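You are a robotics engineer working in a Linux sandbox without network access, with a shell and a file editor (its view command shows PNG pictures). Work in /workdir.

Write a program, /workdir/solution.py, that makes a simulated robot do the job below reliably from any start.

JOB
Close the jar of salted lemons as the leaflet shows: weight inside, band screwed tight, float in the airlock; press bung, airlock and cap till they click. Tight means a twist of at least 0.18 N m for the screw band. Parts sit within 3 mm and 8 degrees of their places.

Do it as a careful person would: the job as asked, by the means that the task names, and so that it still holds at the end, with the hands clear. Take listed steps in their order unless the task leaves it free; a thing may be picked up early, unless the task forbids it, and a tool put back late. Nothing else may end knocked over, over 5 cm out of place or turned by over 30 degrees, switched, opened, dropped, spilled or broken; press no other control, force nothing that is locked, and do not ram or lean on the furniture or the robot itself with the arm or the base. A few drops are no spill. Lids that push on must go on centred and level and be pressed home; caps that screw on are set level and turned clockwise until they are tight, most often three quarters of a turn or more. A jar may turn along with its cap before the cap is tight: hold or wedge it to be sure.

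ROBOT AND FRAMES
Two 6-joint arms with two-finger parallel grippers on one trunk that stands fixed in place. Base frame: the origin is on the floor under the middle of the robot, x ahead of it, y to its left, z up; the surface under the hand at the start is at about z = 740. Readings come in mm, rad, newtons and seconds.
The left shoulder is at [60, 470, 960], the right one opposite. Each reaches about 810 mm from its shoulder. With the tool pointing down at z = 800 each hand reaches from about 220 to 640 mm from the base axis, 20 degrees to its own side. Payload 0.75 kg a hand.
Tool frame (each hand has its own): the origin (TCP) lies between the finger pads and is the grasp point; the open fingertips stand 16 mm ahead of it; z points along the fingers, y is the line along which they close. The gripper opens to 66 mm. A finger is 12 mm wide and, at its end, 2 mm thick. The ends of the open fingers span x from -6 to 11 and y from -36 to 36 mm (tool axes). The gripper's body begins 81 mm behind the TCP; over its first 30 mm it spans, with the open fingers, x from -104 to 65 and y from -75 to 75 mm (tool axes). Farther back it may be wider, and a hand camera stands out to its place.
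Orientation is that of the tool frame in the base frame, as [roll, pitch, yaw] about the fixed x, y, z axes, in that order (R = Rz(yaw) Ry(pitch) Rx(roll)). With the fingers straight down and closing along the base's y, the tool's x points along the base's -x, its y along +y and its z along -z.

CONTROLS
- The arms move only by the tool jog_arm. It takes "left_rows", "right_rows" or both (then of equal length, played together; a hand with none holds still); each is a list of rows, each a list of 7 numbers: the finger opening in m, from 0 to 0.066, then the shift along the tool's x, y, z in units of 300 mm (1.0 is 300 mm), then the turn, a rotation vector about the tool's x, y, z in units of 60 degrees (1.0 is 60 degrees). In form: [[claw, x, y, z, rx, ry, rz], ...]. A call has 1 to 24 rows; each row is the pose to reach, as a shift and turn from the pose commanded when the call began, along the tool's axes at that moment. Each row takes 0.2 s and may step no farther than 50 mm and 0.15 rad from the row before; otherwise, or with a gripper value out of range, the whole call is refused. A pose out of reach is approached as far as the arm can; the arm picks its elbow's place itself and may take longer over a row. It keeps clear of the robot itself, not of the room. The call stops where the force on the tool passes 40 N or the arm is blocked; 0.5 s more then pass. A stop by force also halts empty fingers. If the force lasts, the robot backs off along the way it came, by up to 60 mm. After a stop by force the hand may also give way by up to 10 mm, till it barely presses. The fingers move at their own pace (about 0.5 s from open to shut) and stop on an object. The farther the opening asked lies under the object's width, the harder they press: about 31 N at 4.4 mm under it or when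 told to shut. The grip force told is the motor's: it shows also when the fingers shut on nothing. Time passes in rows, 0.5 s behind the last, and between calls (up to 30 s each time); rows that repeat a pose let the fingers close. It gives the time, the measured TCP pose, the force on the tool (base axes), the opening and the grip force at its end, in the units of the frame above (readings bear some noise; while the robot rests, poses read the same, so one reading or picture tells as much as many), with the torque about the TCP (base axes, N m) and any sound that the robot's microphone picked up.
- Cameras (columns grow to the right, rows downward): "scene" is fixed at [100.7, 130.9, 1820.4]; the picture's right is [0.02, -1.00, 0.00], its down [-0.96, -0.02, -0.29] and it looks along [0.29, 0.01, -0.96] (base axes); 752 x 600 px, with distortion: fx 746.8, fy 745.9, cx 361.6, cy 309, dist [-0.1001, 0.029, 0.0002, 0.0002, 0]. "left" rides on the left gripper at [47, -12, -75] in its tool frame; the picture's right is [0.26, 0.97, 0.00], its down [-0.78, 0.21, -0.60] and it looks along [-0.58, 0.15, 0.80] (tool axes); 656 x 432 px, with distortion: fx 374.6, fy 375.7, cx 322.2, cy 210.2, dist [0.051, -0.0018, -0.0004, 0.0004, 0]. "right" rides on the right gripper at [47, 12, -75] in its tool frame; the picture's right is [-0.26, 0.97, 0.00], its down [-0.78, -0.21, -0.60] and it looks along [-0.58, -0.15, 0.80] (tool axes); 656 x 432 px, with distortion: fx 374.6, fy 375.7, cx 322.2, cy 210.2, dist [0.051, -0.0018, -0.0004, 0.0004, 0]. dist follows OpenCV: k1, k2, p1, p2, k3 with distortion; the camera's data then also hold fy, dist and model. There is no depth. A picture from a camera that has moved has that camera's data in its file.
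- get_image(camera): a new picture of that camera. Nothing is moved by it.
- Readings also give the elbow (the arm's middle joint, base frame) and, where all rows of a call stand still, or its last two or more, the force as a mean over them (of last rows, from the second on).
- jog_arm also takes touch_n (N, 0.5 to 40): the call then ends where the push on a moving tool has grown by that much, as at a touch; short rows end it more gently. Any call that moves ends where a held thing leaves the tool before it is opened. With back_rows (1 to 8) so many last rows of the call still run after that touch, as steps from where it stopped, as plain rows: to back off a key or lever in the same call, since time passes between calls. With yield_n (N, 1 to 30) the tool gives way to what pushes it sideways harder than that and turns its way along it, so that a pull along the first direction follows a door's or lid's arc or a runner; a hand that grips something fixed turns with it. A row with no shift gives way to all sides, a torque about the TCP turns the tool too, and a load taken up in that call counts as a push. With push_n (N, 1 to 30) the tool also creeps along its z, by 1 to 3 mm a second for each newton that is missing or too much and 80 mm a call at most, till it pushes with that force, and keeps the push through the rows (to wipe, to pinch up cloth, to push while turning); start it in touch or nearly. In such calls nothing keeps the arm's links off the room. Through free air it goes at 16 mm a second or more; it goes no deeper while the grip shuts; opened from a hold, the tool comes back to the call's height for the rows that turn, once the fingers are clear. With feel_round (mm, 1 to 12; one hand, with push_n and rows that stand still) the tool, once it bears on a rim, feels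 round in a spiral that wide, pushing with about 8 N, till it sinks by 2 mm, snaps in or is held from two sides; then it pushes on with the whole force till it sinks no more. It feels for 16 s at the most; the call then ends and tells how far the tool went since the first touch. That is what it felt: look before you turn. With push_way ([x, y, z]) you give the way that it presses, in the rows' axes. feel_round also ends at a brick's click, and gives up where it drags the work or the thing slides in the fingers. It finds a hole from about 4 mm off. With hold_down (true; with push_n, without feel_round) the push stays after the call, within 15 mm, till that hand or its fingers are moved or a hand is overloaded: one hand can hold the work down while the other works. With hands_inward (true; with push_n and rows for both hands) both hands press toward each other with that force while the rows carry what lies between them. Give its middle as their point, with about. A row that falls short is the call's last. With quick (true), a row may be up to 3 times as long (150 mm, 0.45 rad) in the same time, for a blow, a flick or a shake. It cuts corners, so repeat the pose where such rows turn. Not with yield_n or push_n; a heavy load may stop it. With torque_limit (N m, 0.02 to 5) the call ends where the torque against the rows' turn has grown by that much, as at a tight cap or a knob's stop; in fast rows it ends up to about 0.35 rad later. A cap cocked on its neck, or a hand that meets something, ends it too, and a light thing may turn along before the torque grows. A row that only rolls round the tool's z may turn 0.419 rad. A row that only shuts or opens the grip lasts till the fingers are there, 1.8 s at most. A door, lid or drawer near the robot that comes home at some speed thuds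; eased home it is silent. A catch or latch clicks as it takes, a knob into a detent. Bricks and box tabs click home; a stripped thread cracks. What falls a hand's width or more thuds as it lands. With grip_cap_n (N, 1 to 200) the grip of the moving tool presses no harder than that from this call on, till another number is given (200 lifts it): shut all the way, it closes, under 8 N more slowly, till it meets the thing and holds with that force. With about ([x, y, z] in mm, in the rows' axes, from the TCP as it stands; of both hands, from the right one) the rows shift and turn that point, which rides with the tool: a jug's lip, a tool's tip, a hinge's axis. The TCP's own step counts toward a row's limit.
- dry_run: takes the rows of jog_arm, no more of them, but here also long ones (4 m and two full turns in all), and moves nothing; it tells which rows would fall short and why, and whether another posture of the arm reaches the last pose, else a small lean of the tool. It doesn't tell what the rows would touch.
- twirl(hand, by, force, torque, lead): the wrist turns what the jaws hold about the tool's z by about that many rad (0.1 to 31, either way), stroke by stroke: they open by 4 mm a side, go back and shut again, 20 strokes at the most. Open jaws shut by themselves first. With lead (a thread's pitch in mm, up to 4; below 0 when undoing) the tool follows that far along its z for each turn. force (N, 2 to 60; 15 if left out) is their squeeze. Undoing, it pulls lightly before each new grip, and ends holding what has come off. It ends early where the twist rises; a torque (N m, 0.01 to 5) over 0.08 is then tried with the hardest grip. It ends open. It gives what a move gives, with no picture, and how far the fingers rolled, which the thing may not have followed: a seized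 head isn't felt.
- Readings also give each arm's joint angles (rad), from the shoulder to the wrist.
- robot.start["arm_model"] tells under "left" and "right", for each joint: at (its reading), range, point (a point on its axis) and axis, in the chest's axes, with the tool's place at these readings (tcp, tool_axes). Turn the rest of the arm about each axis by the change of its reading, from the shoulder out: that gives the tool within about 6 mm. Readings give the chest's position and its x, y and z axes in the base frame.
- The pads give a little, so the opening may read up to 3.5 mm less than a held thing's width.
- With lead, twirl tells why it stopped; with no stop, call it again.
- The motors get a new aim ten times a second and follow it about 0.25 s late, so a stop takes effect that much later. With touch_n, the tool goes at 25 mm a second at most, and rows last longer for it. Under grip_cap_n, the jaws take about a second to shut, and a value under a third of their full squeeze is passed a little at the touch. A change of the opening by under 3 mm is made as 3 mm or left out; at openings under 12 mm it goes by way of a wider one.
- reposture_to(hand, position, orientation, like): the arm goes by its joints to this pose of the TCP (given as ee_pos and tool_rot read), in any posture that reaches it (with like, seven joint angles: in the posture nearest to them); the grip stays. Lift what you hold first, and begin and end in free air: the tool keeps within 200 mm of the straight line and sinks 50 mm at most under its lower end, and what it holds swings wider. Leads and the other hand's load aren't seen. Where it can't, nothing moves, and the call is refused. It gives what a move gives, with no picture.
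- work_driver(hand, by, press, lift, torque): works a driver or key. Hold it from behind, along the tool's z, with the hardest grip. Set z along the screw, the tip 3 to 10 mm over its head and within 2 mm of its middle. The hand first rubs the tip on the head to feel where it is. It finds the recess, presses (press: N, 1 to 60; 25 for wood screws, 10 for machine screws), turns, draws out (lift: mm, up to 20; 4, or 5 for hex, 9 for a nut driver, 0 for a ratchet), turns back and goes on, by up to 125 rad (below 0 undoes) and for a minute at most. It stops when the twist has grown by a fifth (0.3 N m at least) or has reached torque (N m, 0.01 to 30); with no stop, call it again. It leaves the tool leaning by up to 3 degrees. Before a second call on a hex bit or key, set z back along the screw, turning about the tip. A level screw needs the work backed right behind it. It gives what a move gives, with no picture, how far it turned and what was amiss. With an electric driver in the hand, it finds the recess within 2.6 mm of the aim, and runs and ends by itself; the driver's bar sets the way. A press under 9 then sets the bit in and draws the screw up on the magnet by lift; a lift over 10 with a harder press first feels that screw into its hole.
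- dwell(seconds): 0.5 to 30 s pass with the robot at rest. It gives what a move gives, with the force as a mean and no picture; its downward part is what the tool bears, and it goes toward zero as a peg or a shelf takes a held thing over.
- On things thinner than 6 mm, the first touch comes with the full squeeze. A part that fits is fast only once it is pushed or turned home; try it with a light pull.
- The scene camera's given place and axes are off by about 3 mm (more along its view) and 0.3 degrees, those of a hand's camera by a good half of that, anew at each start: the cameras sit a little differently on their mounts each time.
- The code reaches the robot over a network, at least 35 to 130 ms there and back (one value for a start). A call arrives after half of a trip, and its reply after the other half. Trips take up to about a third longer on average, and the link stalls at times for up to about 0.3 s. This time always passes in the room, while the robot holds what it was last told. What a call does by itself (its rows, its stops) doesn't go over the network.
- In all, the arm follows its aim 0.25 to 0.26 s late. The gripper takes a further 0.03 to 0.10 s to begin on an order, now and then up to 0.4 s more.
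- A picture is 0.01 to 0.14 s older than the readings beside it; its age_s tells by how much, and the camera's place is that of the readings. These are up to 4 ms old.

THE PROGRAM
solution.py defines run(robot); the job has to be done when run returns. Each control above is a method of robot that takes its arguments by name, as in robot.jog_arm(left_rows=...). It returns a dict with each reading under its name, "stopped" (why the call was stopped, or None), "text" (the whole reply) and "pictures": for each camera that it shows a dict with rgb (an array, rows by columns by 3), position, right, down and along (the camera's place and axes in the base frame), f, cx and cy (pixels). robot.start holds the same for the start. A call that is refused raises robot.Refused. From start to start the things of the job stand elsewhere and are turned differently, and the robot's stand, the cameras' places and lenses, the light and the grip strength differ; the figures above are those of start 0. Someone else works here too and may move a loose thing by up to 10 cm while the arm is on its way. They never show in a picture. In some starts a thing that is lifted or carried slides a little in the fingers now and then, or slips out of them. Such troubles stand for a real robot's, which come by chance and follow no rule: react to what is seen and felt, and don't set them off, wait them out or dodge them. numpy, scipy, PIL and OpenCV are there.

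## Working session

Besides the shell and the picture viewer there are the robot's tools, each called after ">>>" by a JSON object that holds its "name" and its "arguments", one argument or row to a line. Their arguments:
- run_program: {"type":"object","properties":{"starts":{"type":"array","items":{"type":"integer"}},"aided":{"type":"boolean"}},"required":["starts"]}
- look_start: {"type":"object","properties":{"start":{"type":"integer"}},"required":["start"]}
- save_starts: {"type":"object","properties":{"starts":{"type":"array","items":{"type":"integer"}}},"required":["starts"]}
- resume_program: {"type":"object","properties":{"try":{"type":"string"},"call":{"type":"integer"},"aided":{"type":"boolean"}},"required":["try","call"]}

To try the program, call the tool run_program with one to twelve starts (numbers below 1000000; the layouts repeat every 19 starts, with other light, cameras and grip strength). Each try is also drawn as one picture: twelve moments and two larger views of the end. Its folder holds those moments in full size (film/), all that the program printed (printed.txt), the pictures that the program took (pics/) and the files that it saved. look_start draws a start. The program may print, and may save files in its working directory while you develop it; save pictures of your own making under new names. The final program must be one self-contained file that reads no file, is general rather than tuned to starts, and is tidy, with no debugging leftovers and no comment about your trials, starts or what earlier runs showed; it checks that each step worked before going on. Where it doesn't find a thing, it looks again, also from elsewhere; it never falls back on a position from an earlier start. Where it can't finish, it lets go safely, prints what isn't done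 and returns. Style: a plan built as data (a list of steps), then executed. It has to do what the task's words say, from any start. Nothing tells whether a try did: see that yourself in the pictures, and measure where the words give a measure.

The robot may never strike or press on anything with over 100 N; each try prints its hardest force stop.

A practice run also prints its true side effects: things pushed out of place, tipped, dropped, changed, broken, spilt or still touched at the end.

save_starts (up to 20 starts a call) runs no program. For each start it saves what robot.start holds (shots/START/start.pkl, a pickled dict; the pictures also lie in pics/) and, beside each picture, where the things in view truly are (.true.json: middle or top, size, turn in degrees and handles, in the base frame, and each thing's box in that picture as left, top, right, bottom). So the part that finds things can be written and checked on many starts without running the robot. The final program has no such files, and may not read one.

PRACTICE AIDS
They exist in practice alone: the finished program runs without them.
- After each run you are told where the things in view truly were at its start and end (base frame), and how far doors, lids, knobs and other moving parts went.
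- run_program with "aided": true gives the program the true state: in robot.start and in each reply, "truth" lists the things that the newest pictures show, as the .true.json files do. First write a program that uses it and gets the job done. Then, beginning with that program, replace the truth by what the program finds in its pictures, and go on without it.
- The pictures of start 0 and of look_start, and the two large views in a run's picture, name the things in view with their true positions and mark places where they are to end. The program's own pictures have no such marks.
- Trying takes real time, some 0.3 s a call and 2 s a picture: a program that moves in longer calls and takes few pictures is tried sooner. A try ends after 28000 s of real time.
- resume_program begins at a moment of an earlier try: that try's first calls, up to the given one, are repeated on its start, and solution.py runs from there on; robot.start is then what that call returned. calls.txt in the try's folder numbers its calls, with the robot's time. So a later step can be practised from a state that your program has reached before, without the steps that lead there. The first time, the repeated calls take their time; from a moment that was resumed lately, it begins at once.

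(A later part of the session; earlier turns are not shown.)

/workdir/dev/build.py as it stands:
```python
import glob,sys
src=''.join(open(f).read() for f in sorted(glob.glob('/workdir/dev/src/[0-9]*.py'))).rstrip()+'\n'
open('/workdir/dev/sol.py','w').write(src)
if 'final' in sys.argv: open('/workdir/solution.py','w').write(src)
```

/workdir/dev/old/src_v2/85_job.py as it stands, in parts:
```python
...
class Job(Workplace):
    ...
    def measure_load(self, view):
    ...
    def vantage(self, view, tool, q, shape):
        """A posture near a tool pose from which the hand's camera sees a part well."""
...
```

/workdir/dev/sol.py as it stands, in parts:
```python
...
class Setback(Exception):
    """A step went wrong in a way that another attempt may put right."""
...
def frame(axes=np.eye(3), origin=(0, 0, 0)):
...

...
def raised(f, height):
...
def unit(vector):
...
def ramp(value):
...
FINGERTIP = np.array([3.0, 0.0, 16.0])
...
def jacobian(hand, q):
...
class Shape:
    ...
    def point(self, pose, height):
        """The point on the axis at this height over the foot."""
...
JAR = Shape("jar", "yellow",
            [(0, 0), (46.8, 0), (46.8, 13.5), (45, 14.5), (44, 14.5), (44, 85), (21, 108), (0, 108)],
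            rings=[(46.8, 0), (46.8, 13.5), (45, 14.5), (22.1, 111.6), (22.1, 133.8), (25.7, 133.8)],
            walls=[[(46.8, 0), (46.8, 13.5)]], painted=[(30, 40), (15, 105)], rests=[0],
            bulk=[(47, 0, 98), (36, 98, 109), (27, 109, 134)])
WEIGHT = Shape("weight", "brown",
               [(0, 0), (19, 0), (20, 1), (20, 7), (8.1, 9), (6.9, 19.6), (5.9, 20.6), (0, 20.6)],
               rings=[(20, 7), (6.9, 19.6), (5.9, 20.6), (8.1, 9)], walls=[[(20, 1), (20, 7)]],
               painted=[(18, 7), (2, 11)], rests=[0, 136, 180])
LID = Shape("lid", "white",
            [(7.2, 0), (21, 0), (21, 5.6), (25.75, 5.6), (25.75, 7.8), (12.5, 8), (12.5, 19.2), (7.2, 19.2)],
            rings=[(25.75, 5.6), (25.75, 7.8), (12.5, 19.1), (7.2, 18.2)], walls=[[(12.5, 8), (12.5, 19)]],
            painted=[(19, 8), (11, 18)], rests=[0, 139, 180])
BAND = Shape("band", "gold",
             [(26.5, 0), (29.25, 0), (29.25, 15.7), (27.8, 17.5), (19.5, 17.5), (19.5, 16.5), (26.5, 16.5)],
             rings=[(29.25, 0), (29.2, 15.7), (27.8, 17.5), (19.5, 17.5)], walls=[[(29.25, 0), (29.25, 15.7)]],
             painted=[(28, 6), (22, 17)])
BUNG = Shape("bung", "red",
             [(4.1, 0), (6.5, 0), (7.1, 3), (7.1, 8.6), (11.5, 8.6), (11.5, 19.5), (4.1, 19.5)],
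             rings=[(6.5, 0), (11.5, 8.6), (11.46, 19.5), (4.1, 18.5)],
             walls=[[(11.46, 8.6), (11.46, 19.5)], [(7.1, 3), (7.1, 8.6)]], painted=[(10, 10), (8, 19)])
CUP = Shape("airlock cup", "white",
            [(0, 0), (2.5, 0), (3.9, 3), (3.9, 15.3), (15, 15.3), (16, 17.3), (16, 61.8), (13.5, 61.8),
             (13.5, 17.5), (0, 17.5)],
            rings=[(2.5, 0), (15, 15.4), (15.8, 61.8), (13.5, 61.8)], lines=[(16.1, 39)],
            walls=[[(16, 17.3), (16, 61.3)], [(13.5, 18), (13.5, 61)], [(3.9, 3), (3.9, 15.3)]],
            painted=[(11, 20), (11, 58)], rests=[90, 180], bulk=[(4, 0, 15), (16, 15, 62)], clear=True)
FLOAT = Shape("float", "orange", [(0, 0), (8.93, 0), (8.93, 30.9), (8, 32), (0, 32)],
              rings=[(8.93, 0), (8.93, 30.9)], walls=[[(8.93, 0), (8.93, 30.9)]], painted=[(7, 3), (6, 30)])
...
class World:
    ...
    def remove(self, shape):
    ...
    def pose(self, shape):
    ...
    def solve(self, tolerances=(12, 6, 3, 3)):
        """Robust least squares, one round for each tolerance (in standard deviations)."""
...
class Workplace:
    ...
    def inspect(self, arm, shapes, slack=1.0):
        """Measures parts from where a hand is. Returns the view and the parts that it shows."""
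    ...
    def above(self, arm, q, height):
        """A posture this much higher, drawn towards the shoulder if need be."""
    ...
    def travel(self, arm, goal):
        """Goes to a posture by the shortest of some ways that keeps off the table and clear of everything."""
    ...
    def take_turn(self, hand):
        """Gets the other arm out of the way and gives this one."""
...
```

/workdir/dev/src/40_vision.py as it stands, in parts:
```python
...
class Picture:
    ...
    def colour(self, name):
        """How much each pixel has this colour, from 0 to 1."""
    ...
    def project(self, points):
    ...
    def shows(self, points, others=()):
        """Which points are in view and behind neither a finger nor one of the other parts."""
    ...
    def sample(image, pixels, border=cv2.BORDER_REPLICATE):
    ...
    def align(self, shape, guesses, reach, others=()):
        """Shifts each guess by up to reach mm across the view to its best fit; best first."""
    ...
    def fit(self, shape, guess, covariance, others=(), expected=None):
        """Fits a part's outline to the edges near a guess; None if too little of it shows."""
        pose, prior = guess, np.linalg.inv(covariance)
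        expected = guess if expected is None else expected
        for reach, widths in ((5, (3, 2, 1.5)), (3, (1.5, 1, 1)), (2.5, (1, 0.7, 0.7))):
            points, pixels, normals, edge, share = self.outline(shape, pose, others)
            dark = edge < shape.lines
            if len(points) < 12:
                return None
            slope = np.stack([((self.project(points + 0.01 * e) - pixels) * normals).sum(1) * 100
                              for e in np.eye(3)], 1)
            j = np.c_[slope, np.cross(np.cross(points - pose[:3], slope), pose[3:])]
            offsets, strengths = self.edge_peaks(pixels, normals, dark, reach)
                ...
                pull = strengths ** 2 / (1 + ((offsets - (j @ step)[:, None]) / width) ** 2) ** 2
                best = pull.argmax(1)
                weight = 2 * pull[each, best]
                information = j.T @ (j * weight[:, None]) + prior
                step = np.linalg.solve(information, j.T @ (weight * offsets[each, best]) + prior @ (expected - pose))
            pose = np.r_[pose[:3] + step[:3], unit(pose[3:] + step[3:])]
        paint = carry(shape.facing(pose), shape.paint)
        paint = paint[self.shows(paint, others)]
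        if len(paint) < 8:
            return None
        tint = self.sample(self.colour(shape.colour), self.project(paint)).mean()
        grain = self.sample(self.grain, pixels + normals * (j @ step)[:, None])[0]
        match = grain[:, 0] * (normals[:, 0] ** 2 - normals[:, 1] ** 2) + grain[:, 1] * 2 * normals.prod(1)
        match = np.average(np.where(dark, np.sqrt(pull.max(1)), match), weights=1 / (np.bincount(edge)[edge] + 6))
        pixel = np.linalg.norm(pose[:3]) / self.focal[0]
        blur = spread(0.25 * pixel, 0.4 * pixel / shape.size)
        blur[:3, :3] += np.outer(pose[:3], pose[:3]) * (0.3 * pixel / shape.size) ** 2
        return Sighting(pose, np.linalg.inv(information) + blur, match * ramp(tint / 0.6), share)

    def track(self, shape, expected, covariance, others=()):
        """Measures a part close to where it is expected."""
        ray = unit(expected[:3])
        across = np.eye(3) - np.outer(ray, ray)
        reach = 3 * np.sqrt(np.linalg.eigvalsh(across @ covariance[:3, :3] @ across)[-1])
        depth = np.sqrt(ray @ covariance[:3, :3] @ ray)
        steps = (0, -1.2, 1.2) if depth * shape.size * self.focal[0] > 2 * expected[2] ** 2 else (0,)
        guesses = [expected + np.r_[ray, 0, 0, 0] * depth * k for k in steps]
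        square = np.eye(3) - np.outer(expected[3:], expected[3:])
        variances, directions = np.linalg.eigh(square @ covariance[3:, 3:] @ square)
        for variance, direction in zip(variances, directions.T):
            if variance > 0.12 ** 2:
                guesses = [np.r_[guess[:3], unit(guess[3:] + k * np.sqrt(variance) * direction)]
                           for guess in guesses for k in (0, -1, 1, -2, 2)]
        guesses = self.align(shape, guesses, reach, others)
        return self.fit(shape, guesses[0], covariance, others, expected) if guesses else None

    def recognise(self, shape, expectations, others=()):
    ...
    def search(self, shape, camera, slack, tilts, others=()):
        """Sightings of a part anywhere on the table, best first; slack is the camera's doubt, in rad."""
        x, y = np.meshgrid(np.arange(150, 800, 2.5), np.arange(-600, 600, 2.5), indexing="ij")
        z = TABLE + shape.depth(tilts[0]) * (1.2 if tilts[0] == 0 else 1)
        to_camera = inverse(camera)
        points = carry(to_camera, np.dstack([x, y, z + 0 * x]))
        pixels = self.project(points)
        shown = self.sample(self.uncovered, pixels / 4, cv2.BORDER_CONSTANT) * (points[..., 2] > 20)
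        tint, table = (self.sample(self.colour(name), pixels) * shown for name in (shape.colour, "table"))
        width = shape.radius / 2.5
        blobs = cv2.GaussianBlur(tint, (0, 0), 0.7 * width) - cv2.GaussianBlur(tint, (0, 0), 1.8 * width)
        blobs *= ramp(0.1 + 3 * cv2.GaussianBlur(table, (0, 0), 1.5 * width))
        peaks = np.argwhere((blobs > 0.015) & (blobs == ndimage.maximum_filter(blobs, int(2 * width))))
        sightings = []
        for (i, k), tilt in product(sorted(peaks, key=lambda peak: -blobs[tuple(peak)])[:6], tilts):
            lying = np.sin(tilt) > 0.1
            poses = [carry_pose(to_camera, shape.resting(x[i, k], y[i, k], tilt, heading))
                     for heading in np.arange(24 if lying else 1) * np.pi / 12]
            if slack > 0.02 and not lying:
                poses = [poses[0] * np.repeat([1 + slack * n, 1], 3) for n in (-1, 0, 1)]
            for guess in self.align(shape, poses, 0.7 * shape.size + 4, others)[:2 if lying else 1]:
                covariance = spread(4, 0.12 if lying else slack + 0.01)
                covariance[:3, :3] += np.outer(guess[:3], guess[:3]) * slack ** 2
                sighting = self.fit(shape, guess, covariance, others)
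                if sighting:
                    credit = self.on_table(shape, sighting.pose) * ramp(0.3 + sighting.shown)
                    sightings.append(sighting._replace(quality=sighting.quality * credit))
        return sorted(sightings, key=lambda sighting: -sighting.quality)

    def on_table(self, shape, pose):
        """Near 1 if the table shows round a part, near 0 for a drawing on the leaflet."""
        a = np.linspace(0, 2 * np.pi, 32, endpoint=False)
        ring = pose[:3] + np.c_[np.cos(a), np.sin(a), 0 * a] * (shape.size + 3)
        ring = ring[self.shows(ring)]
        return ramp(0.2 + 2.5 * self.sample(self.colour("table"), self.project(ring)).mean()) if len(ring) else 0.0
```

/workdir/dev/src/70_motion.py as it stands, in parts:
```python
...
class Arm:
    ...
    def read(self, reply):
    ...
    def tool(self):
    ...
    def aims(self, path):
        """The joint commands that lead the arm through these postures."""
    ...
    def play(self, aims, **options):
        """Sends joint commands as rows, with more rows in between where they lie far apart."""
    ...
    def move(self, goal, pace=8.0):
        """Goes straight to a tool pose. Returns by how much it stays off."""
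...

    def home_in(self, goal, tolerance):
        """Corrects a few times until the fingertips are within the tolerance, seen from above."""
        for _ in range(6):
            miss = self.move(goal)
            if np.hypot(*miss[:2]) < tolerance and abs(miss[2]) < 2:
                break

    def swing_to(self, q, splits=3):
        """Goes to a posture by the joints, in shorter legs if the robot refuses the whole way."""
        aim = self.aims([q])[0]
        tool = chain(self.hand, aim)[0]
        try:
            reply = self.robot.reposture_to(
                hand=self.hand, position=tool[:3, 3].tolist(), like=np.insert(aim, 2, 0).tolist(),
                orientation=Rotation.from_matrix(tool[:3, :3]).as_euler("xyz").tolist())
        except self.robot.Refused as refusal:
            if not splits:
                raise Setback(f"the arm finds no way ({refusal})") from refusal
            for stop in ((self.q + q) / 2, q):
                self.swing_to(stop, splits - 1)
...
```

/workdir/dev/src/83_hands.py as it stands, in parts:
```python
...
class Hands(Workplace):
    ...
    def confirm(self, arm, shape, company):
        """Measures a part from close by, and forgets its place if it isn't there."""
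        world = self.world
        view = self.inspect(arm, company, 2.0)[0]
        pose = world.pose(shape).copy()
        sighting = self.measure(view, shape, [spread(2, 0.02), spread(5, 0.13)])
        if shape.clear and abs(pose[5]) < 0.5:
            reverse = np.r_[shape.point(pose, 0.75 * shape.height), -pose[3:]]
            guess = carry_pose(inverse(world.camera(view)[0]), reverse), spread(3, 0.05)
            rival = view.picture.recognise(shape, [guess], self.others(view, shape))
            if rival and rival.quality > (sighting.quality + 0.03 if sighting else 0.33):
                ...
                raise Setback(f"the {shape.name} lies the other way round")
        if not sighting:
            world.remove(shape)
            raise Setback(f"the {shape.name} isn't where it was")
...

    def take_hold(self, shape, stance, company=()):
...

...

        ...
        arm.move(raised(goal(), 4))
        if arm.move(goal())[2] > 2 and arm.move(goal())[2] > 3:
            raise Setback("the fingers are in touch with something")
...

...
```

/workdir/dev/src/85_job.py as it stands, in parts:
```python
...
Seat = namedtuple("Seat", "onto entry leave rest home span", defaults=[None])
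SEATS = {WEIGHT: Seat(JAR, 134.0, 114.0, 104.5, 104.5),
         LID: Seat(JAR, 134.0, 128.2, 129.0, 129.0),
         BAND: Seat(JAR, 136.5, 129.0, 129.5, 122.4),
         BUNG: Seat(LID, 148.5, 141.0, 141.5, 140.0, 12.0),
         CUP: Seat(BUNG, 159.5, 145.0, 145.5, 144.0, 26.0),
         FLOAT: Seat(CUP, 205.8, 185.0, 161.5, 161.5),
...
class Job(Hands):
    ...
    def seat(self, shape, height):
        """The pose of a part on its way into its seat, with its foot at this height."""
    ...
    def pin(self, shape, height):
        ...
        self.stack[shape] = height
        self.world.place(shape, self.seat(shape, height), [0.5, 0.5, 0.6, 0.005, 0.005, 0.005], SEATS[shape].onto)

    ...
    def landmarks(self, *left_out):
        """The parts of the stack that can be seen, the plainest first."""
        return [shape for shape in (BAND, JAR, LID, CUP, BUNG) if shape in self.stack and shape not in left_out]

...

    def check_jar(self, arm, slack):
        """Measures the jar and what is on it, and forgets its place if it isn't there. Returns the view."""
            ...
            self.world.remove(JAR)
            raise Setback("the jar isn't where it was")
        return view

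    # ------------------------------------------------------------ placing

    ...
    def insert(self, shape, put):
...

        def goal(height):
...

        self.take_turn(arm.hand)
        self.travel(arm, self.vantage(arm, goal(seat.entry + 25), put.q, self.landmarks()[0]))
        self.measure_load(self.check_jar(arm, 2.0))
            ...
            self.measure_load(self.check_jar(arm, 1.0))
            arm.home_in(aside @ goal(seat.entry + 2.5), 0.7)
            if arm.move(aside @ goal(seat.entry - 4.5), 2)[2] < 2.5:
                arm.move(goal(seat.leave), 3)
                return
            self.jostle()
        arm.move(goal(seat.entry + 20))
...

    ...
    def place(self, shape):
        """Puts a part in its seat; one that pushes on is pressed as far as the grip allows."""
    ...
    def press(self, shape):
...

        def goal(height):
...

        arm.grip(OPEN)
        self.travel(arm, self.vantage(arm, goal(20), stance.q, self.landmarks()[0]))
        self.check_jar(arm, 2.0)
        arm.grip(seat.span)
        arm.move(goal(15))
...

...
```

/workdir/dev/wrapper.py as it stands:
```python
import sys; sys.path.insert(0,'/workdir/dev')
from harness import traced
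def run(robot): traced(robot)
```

```bash
cd /workdir && cp dev/wrapper.py solution.py; sed 's/ da \[.*\] dq/ dq/; s/  */ /g' runs/028_start22/exp.txt
```

```text
zero dq [ 0.3 1.8 -3.3 0.1 -0.1] lead [ 0.9 -7.4 -13.1 -2.0 -6.3] dp [ 0.6 -0.6 0.2]
zero dq [ 0.3 1.3 -1.8 -1.5 -0.4] lead [ 0.6 -8.8 -11.3 -0.5 -5.8] dp [ 0.5 -0.2 -0.1]
zero dq [ -0.0 0.0 -0.2 -0.0 -0.2] lead [ 0.6 -8.8 -11.1 -0.5 -5.7] dp [ 0.1 -0.0 0.1]
zero dq [ 0.0 -0.1 -0.2 0.0 -0.3] lead [ 0.6 -8.7 -10.8 -0.5 -5.3] dp [ 0.1 -0.1 0.2]
j4+ dq [ -0.1 0.5 -1.7 1.6 -0.1] lead [ 0.7 -9.2 -9.1 -2.1 -1.3] dp [ 0.2 -0.4 0.3]
j4+ dq [ -0.0 0.2 0.0 -0.0 5.2] lead [ 0.7 -9.4 -9.2 -2.1 -2.4] dp [ -0.8 0.6 -0.4]
j4+ dq [ 0.0 0.1 0.0 0.0 -0.0] lead [ 0.7 -9.5 -9.2 -2.1 1.6] dp [ -0.0 0.0 -0.1]
j4+ dq [ 0.3 0.1 0.0 0.1 5.1] lead [ 0.4 -9.6 -9.2 -2.2 0.5] dp [ -0.9 0.4 -0.4]
j4+ dq [ 0.0 0.5 -0.2 0.0 -0.0] lead [ 0.4 -10.1 -9.0 -2.2 4.5] dp [ 0.1 -0.0 -0.2]
j4+ dq [ 0.3 0.3 -0.2 -1.5 3.6] lead [ 0.1 -10.4 -8.8 -0.7 4.9] dp [ -0.5 0.4 -0.3]
j4- dq [ -0.1 -0.4 0.8 -0.0 1.9] lead [ 0.2 -10.0 -9.6 -0.6 -1.0] dp [ -0.4 0.3 -0.2]
j4- dq [ -0.1 0.2 -0.3 -0.4 -1.5] lead [ 0.3 -10.2 -9.3 -0.2 -3.5] dp [ 0.4 -0.1 0.1]
j4- dq [ -0.1 0.3 -0.0 -0.8 -0.1] lead [ 0.4 -10.5 -9.3 0.6 -7.4] dp [ 0.1 0.1 -0.1]
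j4- dq [ 0.3 0.0 -0.3 0.1 -7.2] lead [ 0.1 -10.5 -9.0 0.5 -4.2] dp [ 1.1 -0.9 0.6]
j4- dq [ 0.0 0.0 0.0 0.0 0.0] lead [ 0.1 -10.5 -9.0 0.5 -8.2] dp [ 0.0 0.0 0.0]
j4- dq [ -0.4 0.1 -0.5 0.6 -8.6] lead [ 0.4 -10.6 -8.5 -0.1 -3.6] dp [ 1.5 -0.9 0.7]
j2+ dq [ -0.2 -0.1 0.7 2.0 -0.2] lead [ 0.6 -10.5 -3.2 -2.1 -3.3] dp [ -0.3 -0.2 -0.2]
j2+ dq [ 0.3 0.3 5.5 -1.5 -0.5] lead [ 0.3 -10.8 -2.8 -0.6 -2.8] dp [ -0.9 0.7 -2.1]
j2+ dq [ -0.1 -0.2 5.5 -0.0 -1.2] lead [ 0.4 -10.6 -2.3 -0.6 -1.6] dp [ -0.8 0.6 -1.8]
j2+ dq [ 0.0 0.5 5.1 0.0 -0.2] lead [ 0.4 -11.0 -1.4 -0.6 -1.4] dp [ -1.0 0.6 -2.1]
j2+ dq [ 0.8 0.8 8.7 -0.3 -1.9] lead [ -0.4 -11.8 -4.1 -0.3 0.4] dp [ -1.6 0.6 -3.4]
j2+ dq [ -0.6 0.2 0.2 0.3 0.2] lead [ 0.2 -12.0 1.7 -0.6 0.3] dp [ 0.1 0.3 -0.2]
j2+ dq [ -0.0 -0.1 8.2 -0.0 5.4] lead [ 0.2 -11.8 -0.5 -0.6 -5.1] dp [ -2.5 1.7 -3.2]
j2+ dq [ 0.5 0.2 8.6 -0.4 -1.6] lead [ -0.3 -12.0 -3.1 -0.3 -3.5] dp [ -1.6 0.8 -3.1]
j2- dq [ -0.2 0.1 0.2 -0.1 3.3] lead [ -0.2 -12.2 -9.3 -0.2 -6.8] dp [ -0.5 0.5 -0.3]
j2- dq [ -0.4 -0.3 -1.3 0.4 -0.1] lead [ 0.3 -11.8 -14.1 -0.6 -6.7] dp [ 0.4 -0.0 0.6]
j2- dq [ -0.4 0.3 -7.3 -0.0 1.4] lead [ 0.7 -12.1 -12.7 -0.6 -8.1] dp [ 1.4 -0.7 2.3]
j2- dq [ -0.1 0.1 -8.8 -0.0 0.2] lead [ 0.7 -12.2 -9.9 -0.5 -8.3] dp [ 1.7 -1.1 3.1]
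j2- dq [ 0.1 0.5 -3.3 0.1 0.4] lead [ 0.7 -12.7 -12.6 -0.6 -8.7] dp [ 0.6 -0.4 0.9]
j2- dq [ -0.2 -0.3 -10.6 -0.1 -2.2] lead [ 0.8 -12.5 -8.0 -0.5 -6.5] dp [ 2.5 -1.5 4.1]
j2- dq [ -0.0 0.4 -1.6 0.1 0.0] lead [ 0.8 -12.9 -12.4 -0.6 -6.5] dp [ 0.3 -0.2 0.3]
j2- dq [ 0.1 -0.5 -10.3 -0.0 2.0] lead [ 0.8 -12.4 -8.1 -0.6 -8.5] dp [ 1.6 -1.1 3.9]
j1+ dq [ 0.0 1.7 1.2 0.0 -4.8] lead [ 0.7 -6.1 -9.3 -0.6 -3.7] dp [ 0.5 -0.4 -1.0]
j1+ dq [ 0.2 7.1 -0.3 -0.1 -0.3] lead [ 0.6 -5.1 -9.0 -0.5 -3.4] dp [ 0.1 -0.2 -3.8]
j1+ dq [ 0.9 10.3 -0.7 -0.3 0.2] lead [ -0.4 -7.5 -8.3 -0.2 -3.5] dp [ -0.1 -0.5 -5.4]
j1+ dq [ 0.3 6.7 -0.1 0.1 0.1] lead [ -0.6 -6.2 -8.2 -0.2 -3.6] dp [ -0.1 -0.2 -3.7]
j1+ dq [ -0.1 5.7 0.4 -0.0 -2.0] lead [ -0.5 -3.9 -8.6 -0.2 -1.6] dp [ 0.3 -0.1 -3.2]
j1+ dq [ -0.2 12.9 3.1 -0.1 2.3] lead [ -0.3 -8.8 -11.7 -0.1 -3.8] dp [ -1.0 0.8 -8.4]
j1+ dq [ -1.3 4.8 -0.4 -0.1 -5.4] lead [ 1.0 -5.6 -11.3 -0.0 1.6] dp [ 1.3 -0.0 -2.2]
j1+ dq [ 0.1 8.7 -0.0 0.0 -3.9] lead [ 0.8 -6.3 -11.3 -0.1 5.4] dp [ 0.5 -0.4 -4.6]
j1- dq [ 0.1 0.3 -3.2 0.0 11.8] lead [ 0.8 -14.6 -8.1 -0.1 -6.3] dp [ -1.2 0.8 0.3]
j1- dq [ -2.1 -0.2 -0.2 0.2 -0.0] lead [ 2.9 -22.5 -8.0 -0.3 -6.3] dp [ 0.7 0.9 0.1]
j1- dq [ -0.2 -0.4 -0.4 -0.0 -3.3] lead [ 3.0 -30.0 -7.6 -0.2 -3.0] dp [ 0.7 -0.3 0.6]
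j1- dq [ 0.2 0.2 -1.4 0.1 3.5] lead [ 2.8 -38.2 -6.2 -0.4 -6.6] dp [ -0.4 0.1 0.2]
j1- dq [ -0.1 -8.6 0.3 -0.0 -3.0] lead [ 2.9 -37.6 -6.5 -0.3 -3.6] dp [ 0.5 -0.3 4.8]
j1- dq [ 0.1 -5.8 -0.8 2.0 1.7] lead [ 2.8 -39.8 -5.8 -2.4 -5.3] dp [ -0.3 -0.3 3.4]
j1- dq [ -0.1 -13.0 0.9 -0.3 -3.5] lead [ 2.9 -34.9 -6.6 -2.1 -1.8] dp [ 0.5 -0.2 7.0]
j1- dq [ 0.5 -7.4 -0.0 -1.4 1.9] lead [ 2.5 -35.4 -6.6 -0.6 -3.7] dp [ -0.3 0.2 4.0]
j0+ dq [ 4.3 -0.6 -0.7 -1.6 -0.4] lead [ 1.2 -34.8 -5.9 1.0 -3.3] dp [ -1.0 -1.8 0.6]
j0+ dq [ 2.1 -0.1 -0.3 0.2 -0.1] lead [ 2.1 -34.7 -5.6 0.8 -3.2] dp [ -0.6 -1.0 0.2]
j0+ dq [ 3.9 -1.3 0.4 -0.0 -0.1] lead [ 1.2 -33.4 -6.0 0.8 -3.1] dp [ -1.3 -1.7 0.6]
j0+ dq [ 4.5 -0.2 -0.3 -0.4 -0.0] lead [ -0.3 -33.2 -5.8 1.3 -3.1] dp [ -1.3 -2.0 0.2]
j0+ dq [ 0.4 -0.3 0.2 0.3 -3.6] lead [ 2.3 -32.9 -6.0 1.0 0.5] dp [ 0.4 -0.6 0.3]
j0- dq [ -0.0 -1.2 0.3 -0.0 0.0] lead [ -0.7 -31.7 -6.3 1.0 0.5] dp [ -0.1 0.1 0.5]
j0- dq [ -3.2 -0.3 -0.2 3.2 -0.2] lead [ -0.5 -31.4 -6.1 -2.2 0.7] dp [ 0.8 0.9 0.3]
j0- dq [ -5.2 -0.3 -0.3 1.9 0.0] lead [ 1.7 -31.1 -5.8 -4.1 0.7] dp [ 1.5 2.1 0.3]
j0- dq [ -2.1 0.3 -1.3 0.3 0.5] lead [ 0.9 -31.4 -4.5 -4.4 0.2] dp [ 0.8 0.8 0.2]
j0- dq [ 0.4 -0.3 -0.1 -7.2 -0.2] lead [ -2.6 -31.1 -4.4 2.8 0.4] dp [ 0.6 0.8 0.2]
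```

```bash
cd /workdir && cp -r dev/src dev/old/src_v3 && python - <<'E'
import re
def sub(f,a,b,n=1):
    p='dev/src/'+f; s=open(p).read(); assert s.count(a)>=1,(f,a); open(p,'w').write(s.replace(a,b) if n==0 else s.replace(a,b,n))
# 1 cup flip
s=open('dev/src/83_hands.py').read()
a=s.index("        if shape.clear and abs(pose[5]) < 0.5:"); b=s.index("        if not sighting:\n            world.remove(shape)")
open('dev/src/83_hands.py','w').write(s[:a]+s[b:])
sub('40_vision.py',"""                    credit = self.on_table(shape, sighting.pose) * ramp(0.3 + sighting.shown)
""","""                    credit = self.on_table(shape, sighting.pose) * ramp(0.3 + sighting.shown)
                    if shape.clear and lying:
                        credit *= self.stem_first(shape, sighting.pose, others)
""")
sub('40_vision.py',"""    def on_table(self, shape, pose):""","""    def stem_first(self, shape, pose, others):
        \"\"\"Near 1 if the stem shows at the foot of a lying part, near 0.2 if it shows at the other end.\"\"\"
        tints = []
        for low in (3, shape.height + 4):
            points = np.array([shape.point(pose, low + height) for height in range(9)])
            points = points[self.shows(points - 5 * unit(points), others)]
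            tints.append(self.sample(self.colour(shape.colour), self.project(points)).mean() if len(points) else 0.3)
        return ramp(0.75 + 0.6 * (tints[0] - tints[1]))

    def on_table(self, shape, pose):""")
# 2 hidden paint
sub('40_vision.py',"""        if len(paint) < 8:
            return None
        tint = self.sample(self.colour(shape.colour), self.project(paint)).mean()
""","""        tint = self.sample(self.colour(shape.colour), self.project(paint)).mean() if len(paint) > 7 else 0.45
""")
# 3 finer tilt guesses
sub('40_vision.py',"""            if variance > 0.12 ** 2:
                guesses = [np.r_[guess[:3], unit(guess[3:] + k * np.sqrt(variance) * direction)]
                           for guess in guesses for k in (0, -1, 1, -2, 2)]
        guesses = self.align(shape, guesses, reach, others)
        return self.fit(shape, guesses[0], covariance, others, expected) if guesses else None
""","""            count = min(int(np.sqrt(max(variance, 0)) / 0.06), 4)
            guesses = [np.r_[guess[:3], unit(guess[3:] + 0.1 * k * direction)]
                       for guess in guesses for k in range(-count, count + 1)]
        fits = [self.fit(shape, guess, covariance, others, expected)
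                for guess in self.align(shape, guesses, reach, others)[:1 + (len(guesses) > 3)]]
        return max(filter(None, fits), key=lambda sighting: sighting.quality, default=None)
""")
# 4 motion
sub('70_motion.py',"""    def home_in(self, goal, tolerance):
        \"\"\"Corrects a few times until the fingertips are within the tolerance, seen from above.\"\"\"
        for _ in range(6):
            miss = self.move(goal)
            if np.hypot(*miss[:2]) < tolerance and abs(miss[2]) < 2:
                break
""","""    def home_in(self, goal, tolerance):
        \"\"\"Corrects until the fingertips are within the tolerance, mostly by the joints with little friction.\"\"\"
        miss = self.move(goal)
        for _ in range(8):
            if np.hypot(*miss[:2]) > 3.5 or abs(miss[2]) > 2.5:
                miss = self.move(goal)
            elif np.hypot(*miss[:2]) > tolerance:
                j = jacobian(self.hand, self.q) * [1, 0, 0, 1, 1, 0]
                j = (j[:3] + np.cross(j[3:].T, self.tool[:3, :3] @ FINGERTIP).T)[:2]
                self.play(self.aims([self.q - j.T @ np.linalg.solve(j @ j.T + 40 ** 2 * np.eye(2), miss[:2])]) * 2)
                miss = self.miss(goal)

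    def lower(self, goal):
        \"\"\"Goes down to a tool pose, and asks for more if it stays short. Returns by how much it still does.\"\"\"
        short = self.move(goal, 4)[2]
        if short > 1.5:
            self.move(raised(goal, -min(short, 3)), 4)
        return self.miss(goal)[2]
""")
sub('83_hands.py',"""        if arm.move(goal())[2] > 2 and arm.move(goal())[2] > 3:""","""        if arm.lower(goal()) > 3:""")
sub('85_job.py',"""            arm.home_in(aside @ goal(seat.entry + 2.5), 0.7)
            if arm.move(aside @ goal(seat.entry - 4.5), 2)[2] < 2.5:
                arm.move(goal(seat.leave), 3)
                return
""","""            arm.home_in(aside @ goal(seat.entry + 3), 0.7)
            if arm.lower(aside @ goal(seat.entry - 6)) < 3:
                arm.move(goal(seat.leave), 4)
                return
""")
sub('85_job.py',"BAND: Seat(JAR, 136.5, 129.0, 129.5, 122.4)","BAND: Seat(JAR, 136.5, 128.0, 128.3, 122.4)")
sub('85_job.py',"WEIGHT: Seat(JAR, 134.0, 114.0, 104.5, 104.5)","WEIGHT: Seat(JAR, 134.0, 114.0, 105.0, 105.0)")
sub('85_job.py',"BUNG: Seat(LID, 148.5, 141.0, 141.5, 140.0, 12.0)","BUNG: Seat(LID, 148.5, 140.5, 140.5, 139.3, 12.0)")
sub('85_job.py',"""        return [shape for shape in (BAND, JAR, LID, CUP, BUNG) if shape in self.stack and shape not in left_out]""",
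"""        shapes = (BAND, JAR, LID, CUP, BUNG) if LID in self.stack else (JAR, WEIGHT)
        return [shape for shape in shapes if shape in self.stack and shape not in left_out]""")
sub('85_job.py',"""        self.world.place(shape, self.seat(shape, height), [0.5, 0.5, 0.6, 0.005, 0.005, 0.005], SEATS[shape].onto)""",
"""        play = 3.0 if shape in (WEIGHT, FLOAT) else 1.0
        self.world.place(shape, self.seat(shape, height), play * np.repeat([0.5, 0.005], 3), SEATS[shape].onto)""")
E
python dev/build.py; sed -n 1,30p dev/t_stock.py
```

```text
from dv import *
def views_of(s):
    st,L,th=survey(s); job=Job(type('R',(),dict(start=st))); W=job.world; V=[]
    for e in L:
        c=e['cam']; d=e['r']['pictures'][c]
        V.append(View(c,None,Picture(d)) if c=='scene' else View(c,read_joints(e['last'],c),Picture(d,W.mount(c),e['last'][c+'_gripper_width'])))
    return job,V,th
if __name__=='__main__':
  for s in eval(sys.argv[1]):
    job,V,th=views_of(s); t0=time.time(); job.take_stock(V); W=job.world; o=[]
    for sh in SHAPES:
        if sh not in W.placed: o.append(sh.name[-4:]+' MISSING'); continue
        e=(W.pose(sh)[:3]-th[NAMES[sh]]['centre'])[:2]; o.append('%s (%.0f,%.0f)'%(sh.name[-4:],*e))
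    print(s,' '.join(o),len(job.room.blocks),'%.1fs'%(time.time()-t0),flush=True)
    job.robot=None
    for a in job.arms.values(): a.robot=None; a.reply=None
    import harness; harness.Pk(open('/workdir/tmp/job%d.pkl'%s,'wb')).dump((job,{},th))
```

```bash
cd /workdir/dev && (timeout 550 python t_stock.py "range(19,29)" > ../tmp/a.txt 2>&1 & timeout 550 python t_stock.py "range(29,38)" > ../tmp/b.txt 2>&1; wait); cat ../tmp/a.txt ../tmp/b.txt | sed 's/ (/(/g'
```

```text
19 jar(5,1) bung(3,3) cap(6,1) band(7,1) loat(8,2) ight(4,2) lid(7,2)  cup(2,3) 4 16.3s
20 jar(1,0) bung(1,0) cap(-1,0) band(-1,0) loat(-0,-0) ight(1,0) lid(-0,0)  cup(0,0) 3 15.1s
21 jar(0,-0) bung(1,0) cap(0,-1) band(0,-1) loat(1,-1) ight(1,-0) lid(1,-1)  cup(0,-1) 3 15.9s
22 jar(4,-0) bung(2,-0) cap(5,-2) band(4,-1) loat(3,-1) ight(2,0) lid(4,-1)  cup(3,-0) 4 15.6s
23 jar(-4,2) bung(-5,5) cap(0,3) band(-1,2) loat(-3,3) ight(-1,3) lid(-1,1)  cup(-6,4) 4 15.1s
24 jar(2,-2) bung(2,-2) cap(3,-2) band(2,-3) loat(2,-3) ight(2,-2) lid(3,-2)  cup(2,-2) 4 15.2s
25 jar(1,1) bung(1,1) cap(1,0) band(1,0) loat(0,0) ight(1,0) lid(1,1)  cup(1,-0) 4 15.2s
26 jar(-1,1) bung(-1,2) cap(0,2) band(0,1) loat(-1,2) ight(-0,2) lid(-0,2)  cup(-1,2) 3 14.9s
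27 jar(3,2) bung(2,1) cap(4,3) band(3,2) loat(3,2) ight(3,2) lid(3,2)  cup(2,2) 4 15.3s
28 jar(-1,-1) bung(1,-2) cap(1,-2) band(-1,-1) loat(-0,-2) ight(0,-2) lid(-1,-2)  cup(1,-1) 4 16.1s
29 jar(0,-5) bung(1,-4) cap(-3,-5) band(-1,-4) loat(-1,-7) ight(1,-3) lid(-2,-5)  cup(1,-2) 4 15.4s
30 jar(5,1) bung(4,1) cap(4,1) band(5,2) loat(5,0) ight(4,1) lid(5,1)  cup(4,1) 4 15.7s
31 jar(-1,-3) bung(-1,-3) cap(-1,-3) band(-2,-3) loat(-1,-3) ight(-1,-2) lid(-2,-4)  cup(-1,-3) 4 15.7s
32 jar(2,-2) bung(1,-2) cap(2,-1) band(2,-3) loat(2,-2) ight(2,-1) lid(2,-2)  cup(2,-1) 4 16.2s
33 jar(1,-0) bung(0,-1) cap(1,-1) band(1,-0) loat(2,-0) ight(1,-0) lid(1,-1)  cup(-0,-0) 4 16.0s
34 jar(2,-1) bung(2,-1) cap(2,-1) band(2,-2) loat(2,-1) ight(2,-2) lid(2,-2)  cup(2,-2) 4 15.3s
35 jar(-3,2) bung(-4,2) cap(-3,1) band(-2,1) loat(-3,2) ight(-4,1) lid(-3,2)  cup(-4,2) 4 15.7s
36 jar(5,3) bung(4,3) cap(5,3) band(4,3) loat(4,3) ight(5,3) lid(5,3)  cup(4,3) 4 15.2s
37 jar(-2,0) bung(-2,0) cap(-3,-0) band(-2,0) loat(-2,-1) ight(-1,0) lid(-2,0)  cup(-3,0) 4 15.5s
```

>>> {"name": "run_program", "arguments": {
  "starts": [38],
  "aided": true
}}

```text
start 38: the program ran to its end; ended at 288 s after 237 calls; force stops 0; side effects: none; picture: runs/029_start38/film.png
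truly, at the start (base frame, mm): lemon jar middle [362.0, 116.0, 807.0], turned 114.0 degrees; brown weight middle [334.0, 221.0, 751.0], turned -61.0 degrees; white jar lid middle [593.0, -178.0, 750.0], turned -172.0 degrees; orange float middle [489.0, -132.0, 756.0], turned -92.0 degrees; screw band middle [405.0, -97.0, 749.0], turned -29.0 degrees; red bung middle [519.0, 441.0, 750.0], turned -35.0 degrees; airlock cup middle [471.0, 446.0, 756.0], turned 145.0 degrees; green airlock cap middle [318.0, -52.0, 746.0], turned -94.0 degrees; airlock drainer middle [480.0, 330.0, 754.0], turned -90.0 degrees; leaflet middle [633.0, 134.0, 873.0], turned -91.0 degrees
truly, at the end (base frame, mm): lemon jar middle [362.0, 116.0, 807.0], turned 114.0 degrees; brown weight middle [363.0, 117.0, 855.0], turned -81.0 degrees; white jar lid middle [362.0, 117.0, 879.0], turned -141.0 degrees; orange float middle [489.0, -132.0, 756.0], turned -92.0 degrees; screw band middle [402.0, -2.0, 749.0], turned 43.0 degrees; red bung middle [519.0, 441.0, 750.0], turned -35.0 degrees; airlock cup middle [471.0, 446.0, 756.0], turned 145.0 degrees; green airlock cap middle [318.0, -52.0, 746.0], turned -94.0 degrees; green pizza box lid flap middle [280.0, -645.0, 741.0], turned to 0.0 degrees (shut 90.0, open 0.0); airlock drainer middle [480.0, 330.0, 754.0], turned -90.0 degrees; green pizza box lid middle [280.0, -742.0, 741.0], turned to 0.0 degrees (shut 90.0, open 0.0); green pizza box right lid wing middle [372.0, -739.0, 741.0], turned to 0.0 degrees (shut 90.0, open 0.0)
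truly, parts that move: green pizza box lid flap turns from 90 (shut) to 0 (open) degrees: 0 at the start, 0 to 0 on the way, 0 at the end; green pizza box lid turns from 90 (shut) to 0 (open) degrees: 0 at the start, 0 to 0 on the way, 0 at the end; green pizza box left lid wing turns from 90 (shut) to 0 (open) degrees: 0 at the start, 0 to 0 on the way, 0 at the end; green pizza box right lid wing turns from 90 (shut) to 0 (open) degrees: 0 at the start, 0 to 0 on the way, 0 at the end
#107 place the band: the jar isn't where it was
#124 place the band: the jar isn't where it was
#141 place the band: the jar isn't where it was
#158 place the band: the jar isn't where it was
#175 place the band: the jar isn't where it was
#192 place the band: the jar isn't where it was
#209 place the band: the jar isn't where it was
#226 place the band: the jar isn't where it was
#226 Giving up: the jar isn't where it was
#237 Not done: place the band
#237 Not done: screw the band
#237 Not done: place the bung
#237 Not done: press the bung
#237 Not done: place the airlock cup
#237 Not done: press the airlock cup
#237 Not done: place the float
#237 Not done: place the cap
#237 Not done: press the cap
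```

```bash
cd /workdir && sed -n 1,200p runs/029_start38/trace.txt | cut -c1-130 | awk '/STEP place band/{c++} c<2' | grep -v "move z" | tail -52; cat dev/t9.py | head -40
```

```text
#34   see weight q0.54 sh0.75 d [ 0.2 -0.4 -0.4] tilt [-0.1  0.9  0. ] rng 103
#34  put weight left c0.0 w14 lean 8 head 310 open 30 q[0.9 0.4 1.6 0.  1.  0. ]
#37   travel left gap 25 [ 1.   0.4  1.5 -0.   1.1  0.2]
#38   see jar q0.49 sh0.63 d [0.4 0.3 0.8] tilt [ 0.   0.1 -0. ] rng 209
#38   see weight q0.48 sh0.75 d [ 0.   0.  -0.1] tilt [ 0. -0. -0.] rng 103
#41   see jar q0.57 sh0.37 d [-0.2 -0.2  0.6] tilt [-0.2 -0.1  0. ] rng 182
#41   see weight q0.38 sh0.75 d [-0.  -0.1  0. ] tilt [ 0.1 -0.1 -0. ] rng 103
#55   travel left gap 29 [ 0.9  0.4  1.6 -0.   1.1  0. ]
#56   see jar NONE
#56   see weight q0.56 sh0.95 d [ 1.1  1.5 -0.9] tilt [ 0.1 -0.2 -0. ] rng 136
#56 SEAT weight height 105.7 aside 1.9 tilt 0.2 [363.0, 117.0, 855.0]
#56   est-truth jar[ 4.6  2.4 -0.2] bung[ 2.3  3.  -0.2] cap[5.7 1.2 0.4] band[ 6.5  1.9 -0.3] loat[7.3 2.1 0. ] lid[ 6.8  3.  -0.
#56 STEP place lid
#56  take lid right c0.0 w25 lean 32 head 30 open 41 q[0.5 0.8 1.4 0.1 0.4 0. ]
#57   travel left gap 25 [ 0.1 -0.5  2.1  0.   1.5 -0.1]
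#61   travel right gap 25 [0.5 0.8 1.4 0.1 0.5 0. ]
#63   see lid q0.69 sh0.82 d [-0.2  0.5  1.2] tilt [ 0.2  0.  -0.1] rng 114
#65   see lid q0.67 sh0.86 d [0.  0.  0.2] tilt [ 0.1  0.1 -0.1] rng 110
#69   grip width 23.5
#71   see lid q0.57 sh0.80 d [-0.  -0.4 -0.4] tilt [ 0.5  0.7 -0.3] rng 100
#71  put lid right c0.2 w25 lean 32 head 60 open 41 q[ 1.1  0.8  0.9 -0.   0.9  0.1]
#73   travel right gap 22 [ 0.9  0.6  1.2  0.1  0.8 -0.1]
#74   see jar q0.25 sh0.49 d [-0.2  0.6 -0.3] tilt [-0.3 -0.1  0.2] rng 214
#74   see weight q0.45 sh0.88 d [-0.1 -0.8 -0.7] tilt [-0.6  0.1  0.4] rng 180
#74   see lid q0.56 sh0.80 d [ 0.2  0.  -0.3] tilt [-0.4  0.1  0.2] rng 100
#77   see weight q0.54 sh0.33 d [-0.3 -0.7  0.3] tilt [-0.3 -0.1  0.2] rng 127
#77   see lid q0.59 sh0.80 d [-0.  -0.   0.2] tilt [ 0.4 -0.  -0.3] rng 100
#87   travel right gap 25 [ 1.1  0.7  1.  -0.   0.9  0.2]
#88   see lid q0.65 sh1.00 d [-0.  -0.3 -0.2] tilt [ 0.6  0.3 -0.4] rng 146
#88 SEAT lid height 129.2 aside 0.3 tilt 0.8 [362.0, 117.0, 879.0]
#88   est-truth jar[ 4.4  2.4 -0.1] bung[ 2.3  3.1 -0.2] cap[5.8 1.2 0.4] band[ 6.6  1.9 -0.3] loat[7.5 2.  0. ]  cup[ 1.5  2.4 -0
#88 STEP place band
#88  take band left c0.3 w58 lean 32 head 300 open 66 q[ 1.   1.   1.   0.1  0.5 -0. ]
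#89   travel right gap 25 [ 0.1 -0.5  2.1  0.   1.6 -0.1]
#91   travel left gap 25 [ 1.   1.   1.   0.1  0.6 -0. ]
#93   see band q0.63 sh0.89 d [-0.4 -0.7 -1. ] tilt [ 0.1  0.1 -0.1] rng 111
#95   see band q0.63 sh0.91 d [-0.2 -0.5  0. ] tilt [ 0.1  0.  -0. ] rng 111
#99   grip width 57.3
#101   see band q0.68 sh0.97 d [ 0.5 -0.4 -0.5] tilt [-0.1  0.2  0.1] rng 98
#101  put band left c0.1 w58 lean 32 head 330 open 66 q[ 1.   0.2  2.  -0.5  0.5  0.9]
#103   travel left gap 20 [ 1.1  0.2  1.9 -0.5  0.6  1. ]
#104   see lid q0.52 sh0.72 d [-0.8 -0.2  0.4] tilt [ 0.8  0.2 -0.5] rng 145
#104   see band q0.65 sh0.97 d [ 0.  -0.1  0.2] tilt [ 0.  -0.2 -0. ] rng 98
#107   see lid NONE
#107 !! place the band: the jar isn't where it was
#108 SEEK jar
#109   travel left gap 182 [ 0.1 -0.5  2.1  0.   1.5 -0.1]
#111   travel right gap 64 [ 0.4 -0.   1.8  0.1  1.5  0.5]
#113   travel right gap 58 [0.9 0.3 1.3 0.1 1.6 1. ]
#115   travel right gap 87 [ 0.8 -0.   1.8  0.   1.3  0. ]
#117   travel right gap 50 [ 0.4  0.5  1.1  0.   1.7 -1.3]
#118 FOUND jar [367.8 119.5 806.9  -0.   -0.    1. ] [362.0, 116.0, 807.0]
"""big overlay of tracks: run n..."""
from dv import *
import re,glob,json
from PIL import Image
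def pics_of(run):
    calls=[l.split() for l in open(run+'/calls.txt') if l[0].isdigit()]
    files=sorted(glob.glob(run+'/pics/*.png'),key=lambda f:int(f.split('/')[-1].split('_')[0]))
    ns=[int(c[0]) for c in calls if c[3]=='get_image']
    return dict(zip(ns[::-1],files[::-1]))
def pic_of(f,t=dict(mount=None,opening=None)):
    d={k:np.array(v) if isinstance(v,list) else v for k,v in json.load(open(f[:-4]+'.json')).items()}; d['rgb']=np.array(Image.open(f))
    return Picture(d,t['mount'],t['opening'])
SH={s.name:s for s in SHAPES}
def shape_of(t):
    sh=copy(SH[t['shape']]); sh.squash=t.get('squash',np.eye(3)); return sh
def run_of(a):
    a,b=a.split(':') if ':' in a else (a,'*'); return glob.glob('/workdir/runs/%s_start%s'%(a,b))[0]
if __name__=='__main__':
  out=[]; S=440
  for arg in sys.argv[1:]:
    if arg[0]=='r': run=run_of(arg[1:]); P=pics_of(run); T=pickle.load(open(run+'/tracks.pkl','rb')); continue
    if arg[0]=='p':
        im=np.array(Image.open(P[int(arg[1:])])); out.append(cv2.resize(im,(S,int(S*im.shape[0]/im.shape[1])),interpolation=cv2.INTER_AREA)); continue
    for t in T:
      if arg in (str(t['n']),'%d%s'%(t['n'],t['shape'][-3:])):
        pic=pic_of(P[t['n']],t); sh=shape_of(t); oth=[(SH[a],b) for a,b in t['others']]
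        r=pic.track(sh,t['exp'],t['cov'],oth) if not t['r'] else Sighting(*t['r']); pose=r.pose if r else t['exp']
        u=pic.project(pose[:3]); rr=(sh.size*1.15+4)*pic.focal[0]/pose[2]; k=S/2/rr
        im=cv2.warpAffine(pic.rgb,np.array([[k,0,S/2-k*u[0]],[0,k,S/2-k*u[1]]]),(S,S),flags=cv2.INTER_CUBIC)
        for ps,c in ((t['exp'],(0,255,0)),(pose,(255,0,255))):
          for p in pic.outline(sh,ps,oth)[1]: cv2.circle(im,tuple(np.round(((p-u)*k+S/2)*16).astype(int)),14,c,-1,cv2.LINE_AA,4)
        cv2.putText(im,'#%d %s %s'%(t['n'],sh.name,r and '%.2f'%r.quality),(2,16),0,.6,(255,255,0),2); out.append(im)
  sheet(out,min(len(out),3 if len(out) in(3,5,6,9) else 4),'/workdir/tmp/v.png')
```

```bash
cd /workdir/dev && python t9.py r029 p56 p104 p107 107lid 104lid p77
```

```text
(no output)
```

View /workdir/tmp/v.png

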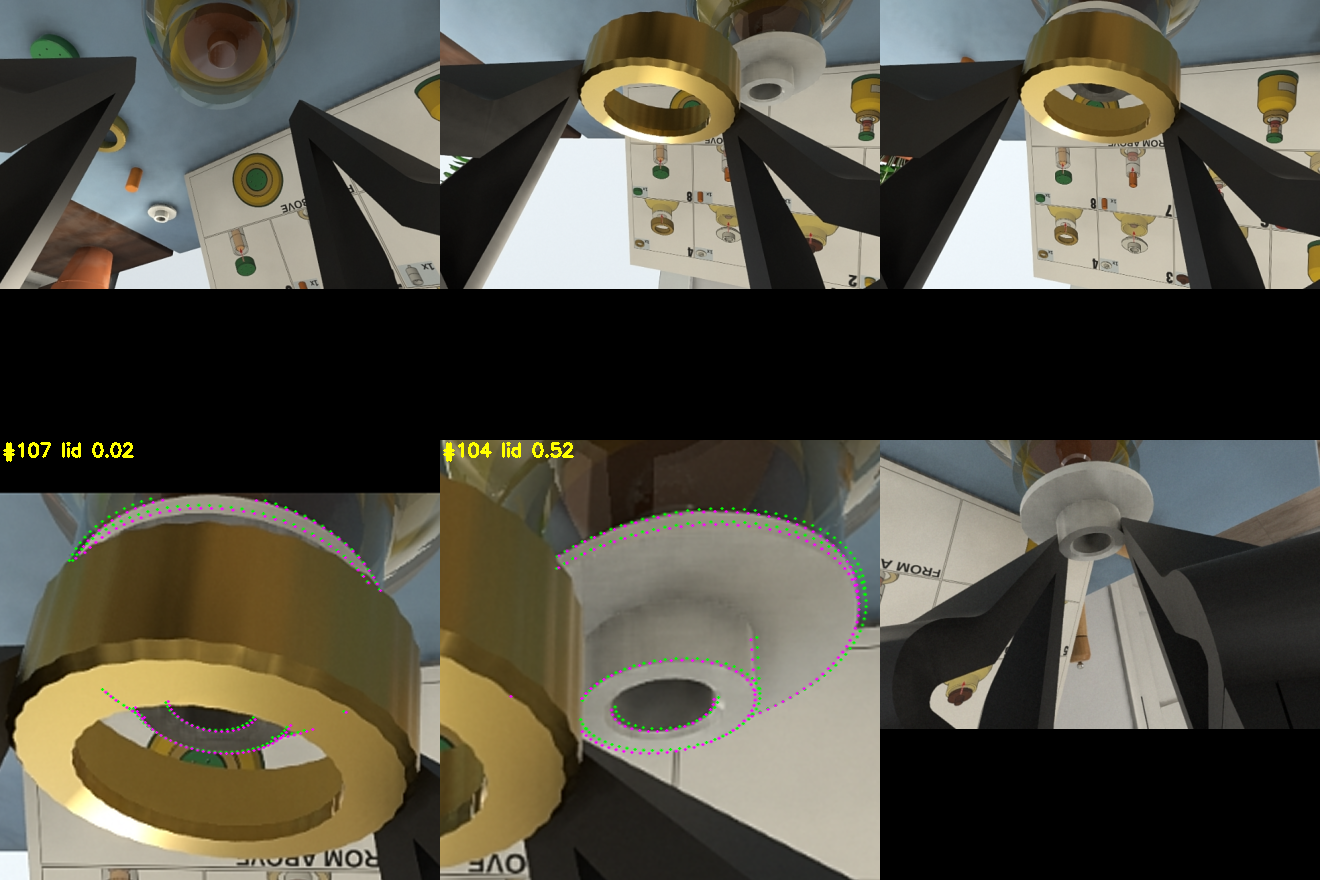

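```bash
cd /workdir && cat > dev/ed.py <<'E'
def sub(f,a,b):
    p='/workdir/dev/src/'+f; s=open(p).read(); assert s.count(a)==1,(f,s.count(a),a); open(p,'w').write(s.replace(a,b))
def between(f,a,b,new):
    p='/workdir/dev/src/'+f; s=open(p).read(); i=s.index(a); k=s.index(b,i); open(p,'w').write(s[:i]+new+s[k:])
E
cd dev && python - <<'E'
from ed import *
sub('40_vision.py',"""        expected = guess if expected is None else expected
""","""        expected, least_tint = (guess, 0.0) if expected is None else (expected, 0.33)
""")
sub('40_vision.py',"match * ramp(tint / 0.6), share)","match * ramp(max(tint, least_tint) / 0.6), share)")
sub('40_vision.py',"""Fits a part's outline to the edges near a guess; None if too little of it shows.\"\"\"""","""Fits a part's outline to the edges near a guess; None if too little of it shows.

        Colour counts for less where the part is expected, since it may lie in the hand's shadow.
        \"\"\"""")
between('85_job.py',"    def check_jar(self","    # ------------------------------------------------------------ placing",'''    def check_jar(self, arm, tool, q):
        """Measures the jar from near a tool pose, and forgets its place if it isn't there."""
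        self.travel(arm, self.vantage(arm, tool, q, self.landmarks()[0]))
        for _ in range(2):
            view, seen = self.inspect(arm, self.landmarks(), 2.0)
            if not seen:
                self.world.remove(JAR)
                raise Setback("the jar isn't where it was")
            arm.move(raised(arm.tool, -5))

''')
between('85_job.py',"        self.take_turn(arm.hand)\n        self.travel(arm, self.vantage(arm, goal(seat.entry + 25)","            arm.home_in(aside",'''        def come_close():
            arm.move(goal(seat.entry + 20))
            arm.move(goal(seat.entry + 8))
            view, seen = self.inspect(arm, self.landmarks())
            self.measure_load(view)
            return seen

        self.take_turn(arm.hand)
        self.check_jar(arm, goal(seat.entry + 30), put.q)
        for offset in [(0, 0), (0, 0), (1.2, 0), (-0.6, 1), (-0.6, -1), (0, 0)]:
            aside = frame(origin=[*offset, 0])
            if not come_close():
                self.check_jar(arm, goal(seat.entry + 30), put.q)
                come_close()
''')
sub('85_job.py',"""        self.travel(arm, self.vantage(arm, goal(20), stance.q, self.landmarks()[0]))
        self.check_jar(arm, 2.0)
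""","""        self.check_jar(arm, goal(25), stance.q)
""")
sub('85_job.py',"""            view, seen = self.inspect(arm, self.landmarks(), 2.0)
            if not seen:
                self.world.remove(JAR)""","""            if not self.inspect(arm, self.landmarks(), 2.0)[1]:
                self.world.remove(JAR)""")
sub('85_job.py',"""        self.travel(arm, self.vantage(arm, tool, q, self.landmarks()[0]))
        for _ in range(2):
""","""        self.travel(arm, self.vantage(arm, tool, q, self.landmarks()[0]))
        for _ in range(2):
            arm.move(raised(arm.tool, -3))
""")
sub('85_job.py',"""                raise Setback("the jar isn't where it was")
            arm.move(raised(arm.tool, -5))
""","""                raise Setback("the jar isn't where it was")
""")
E
python build.py
```

```text
(no output)
```

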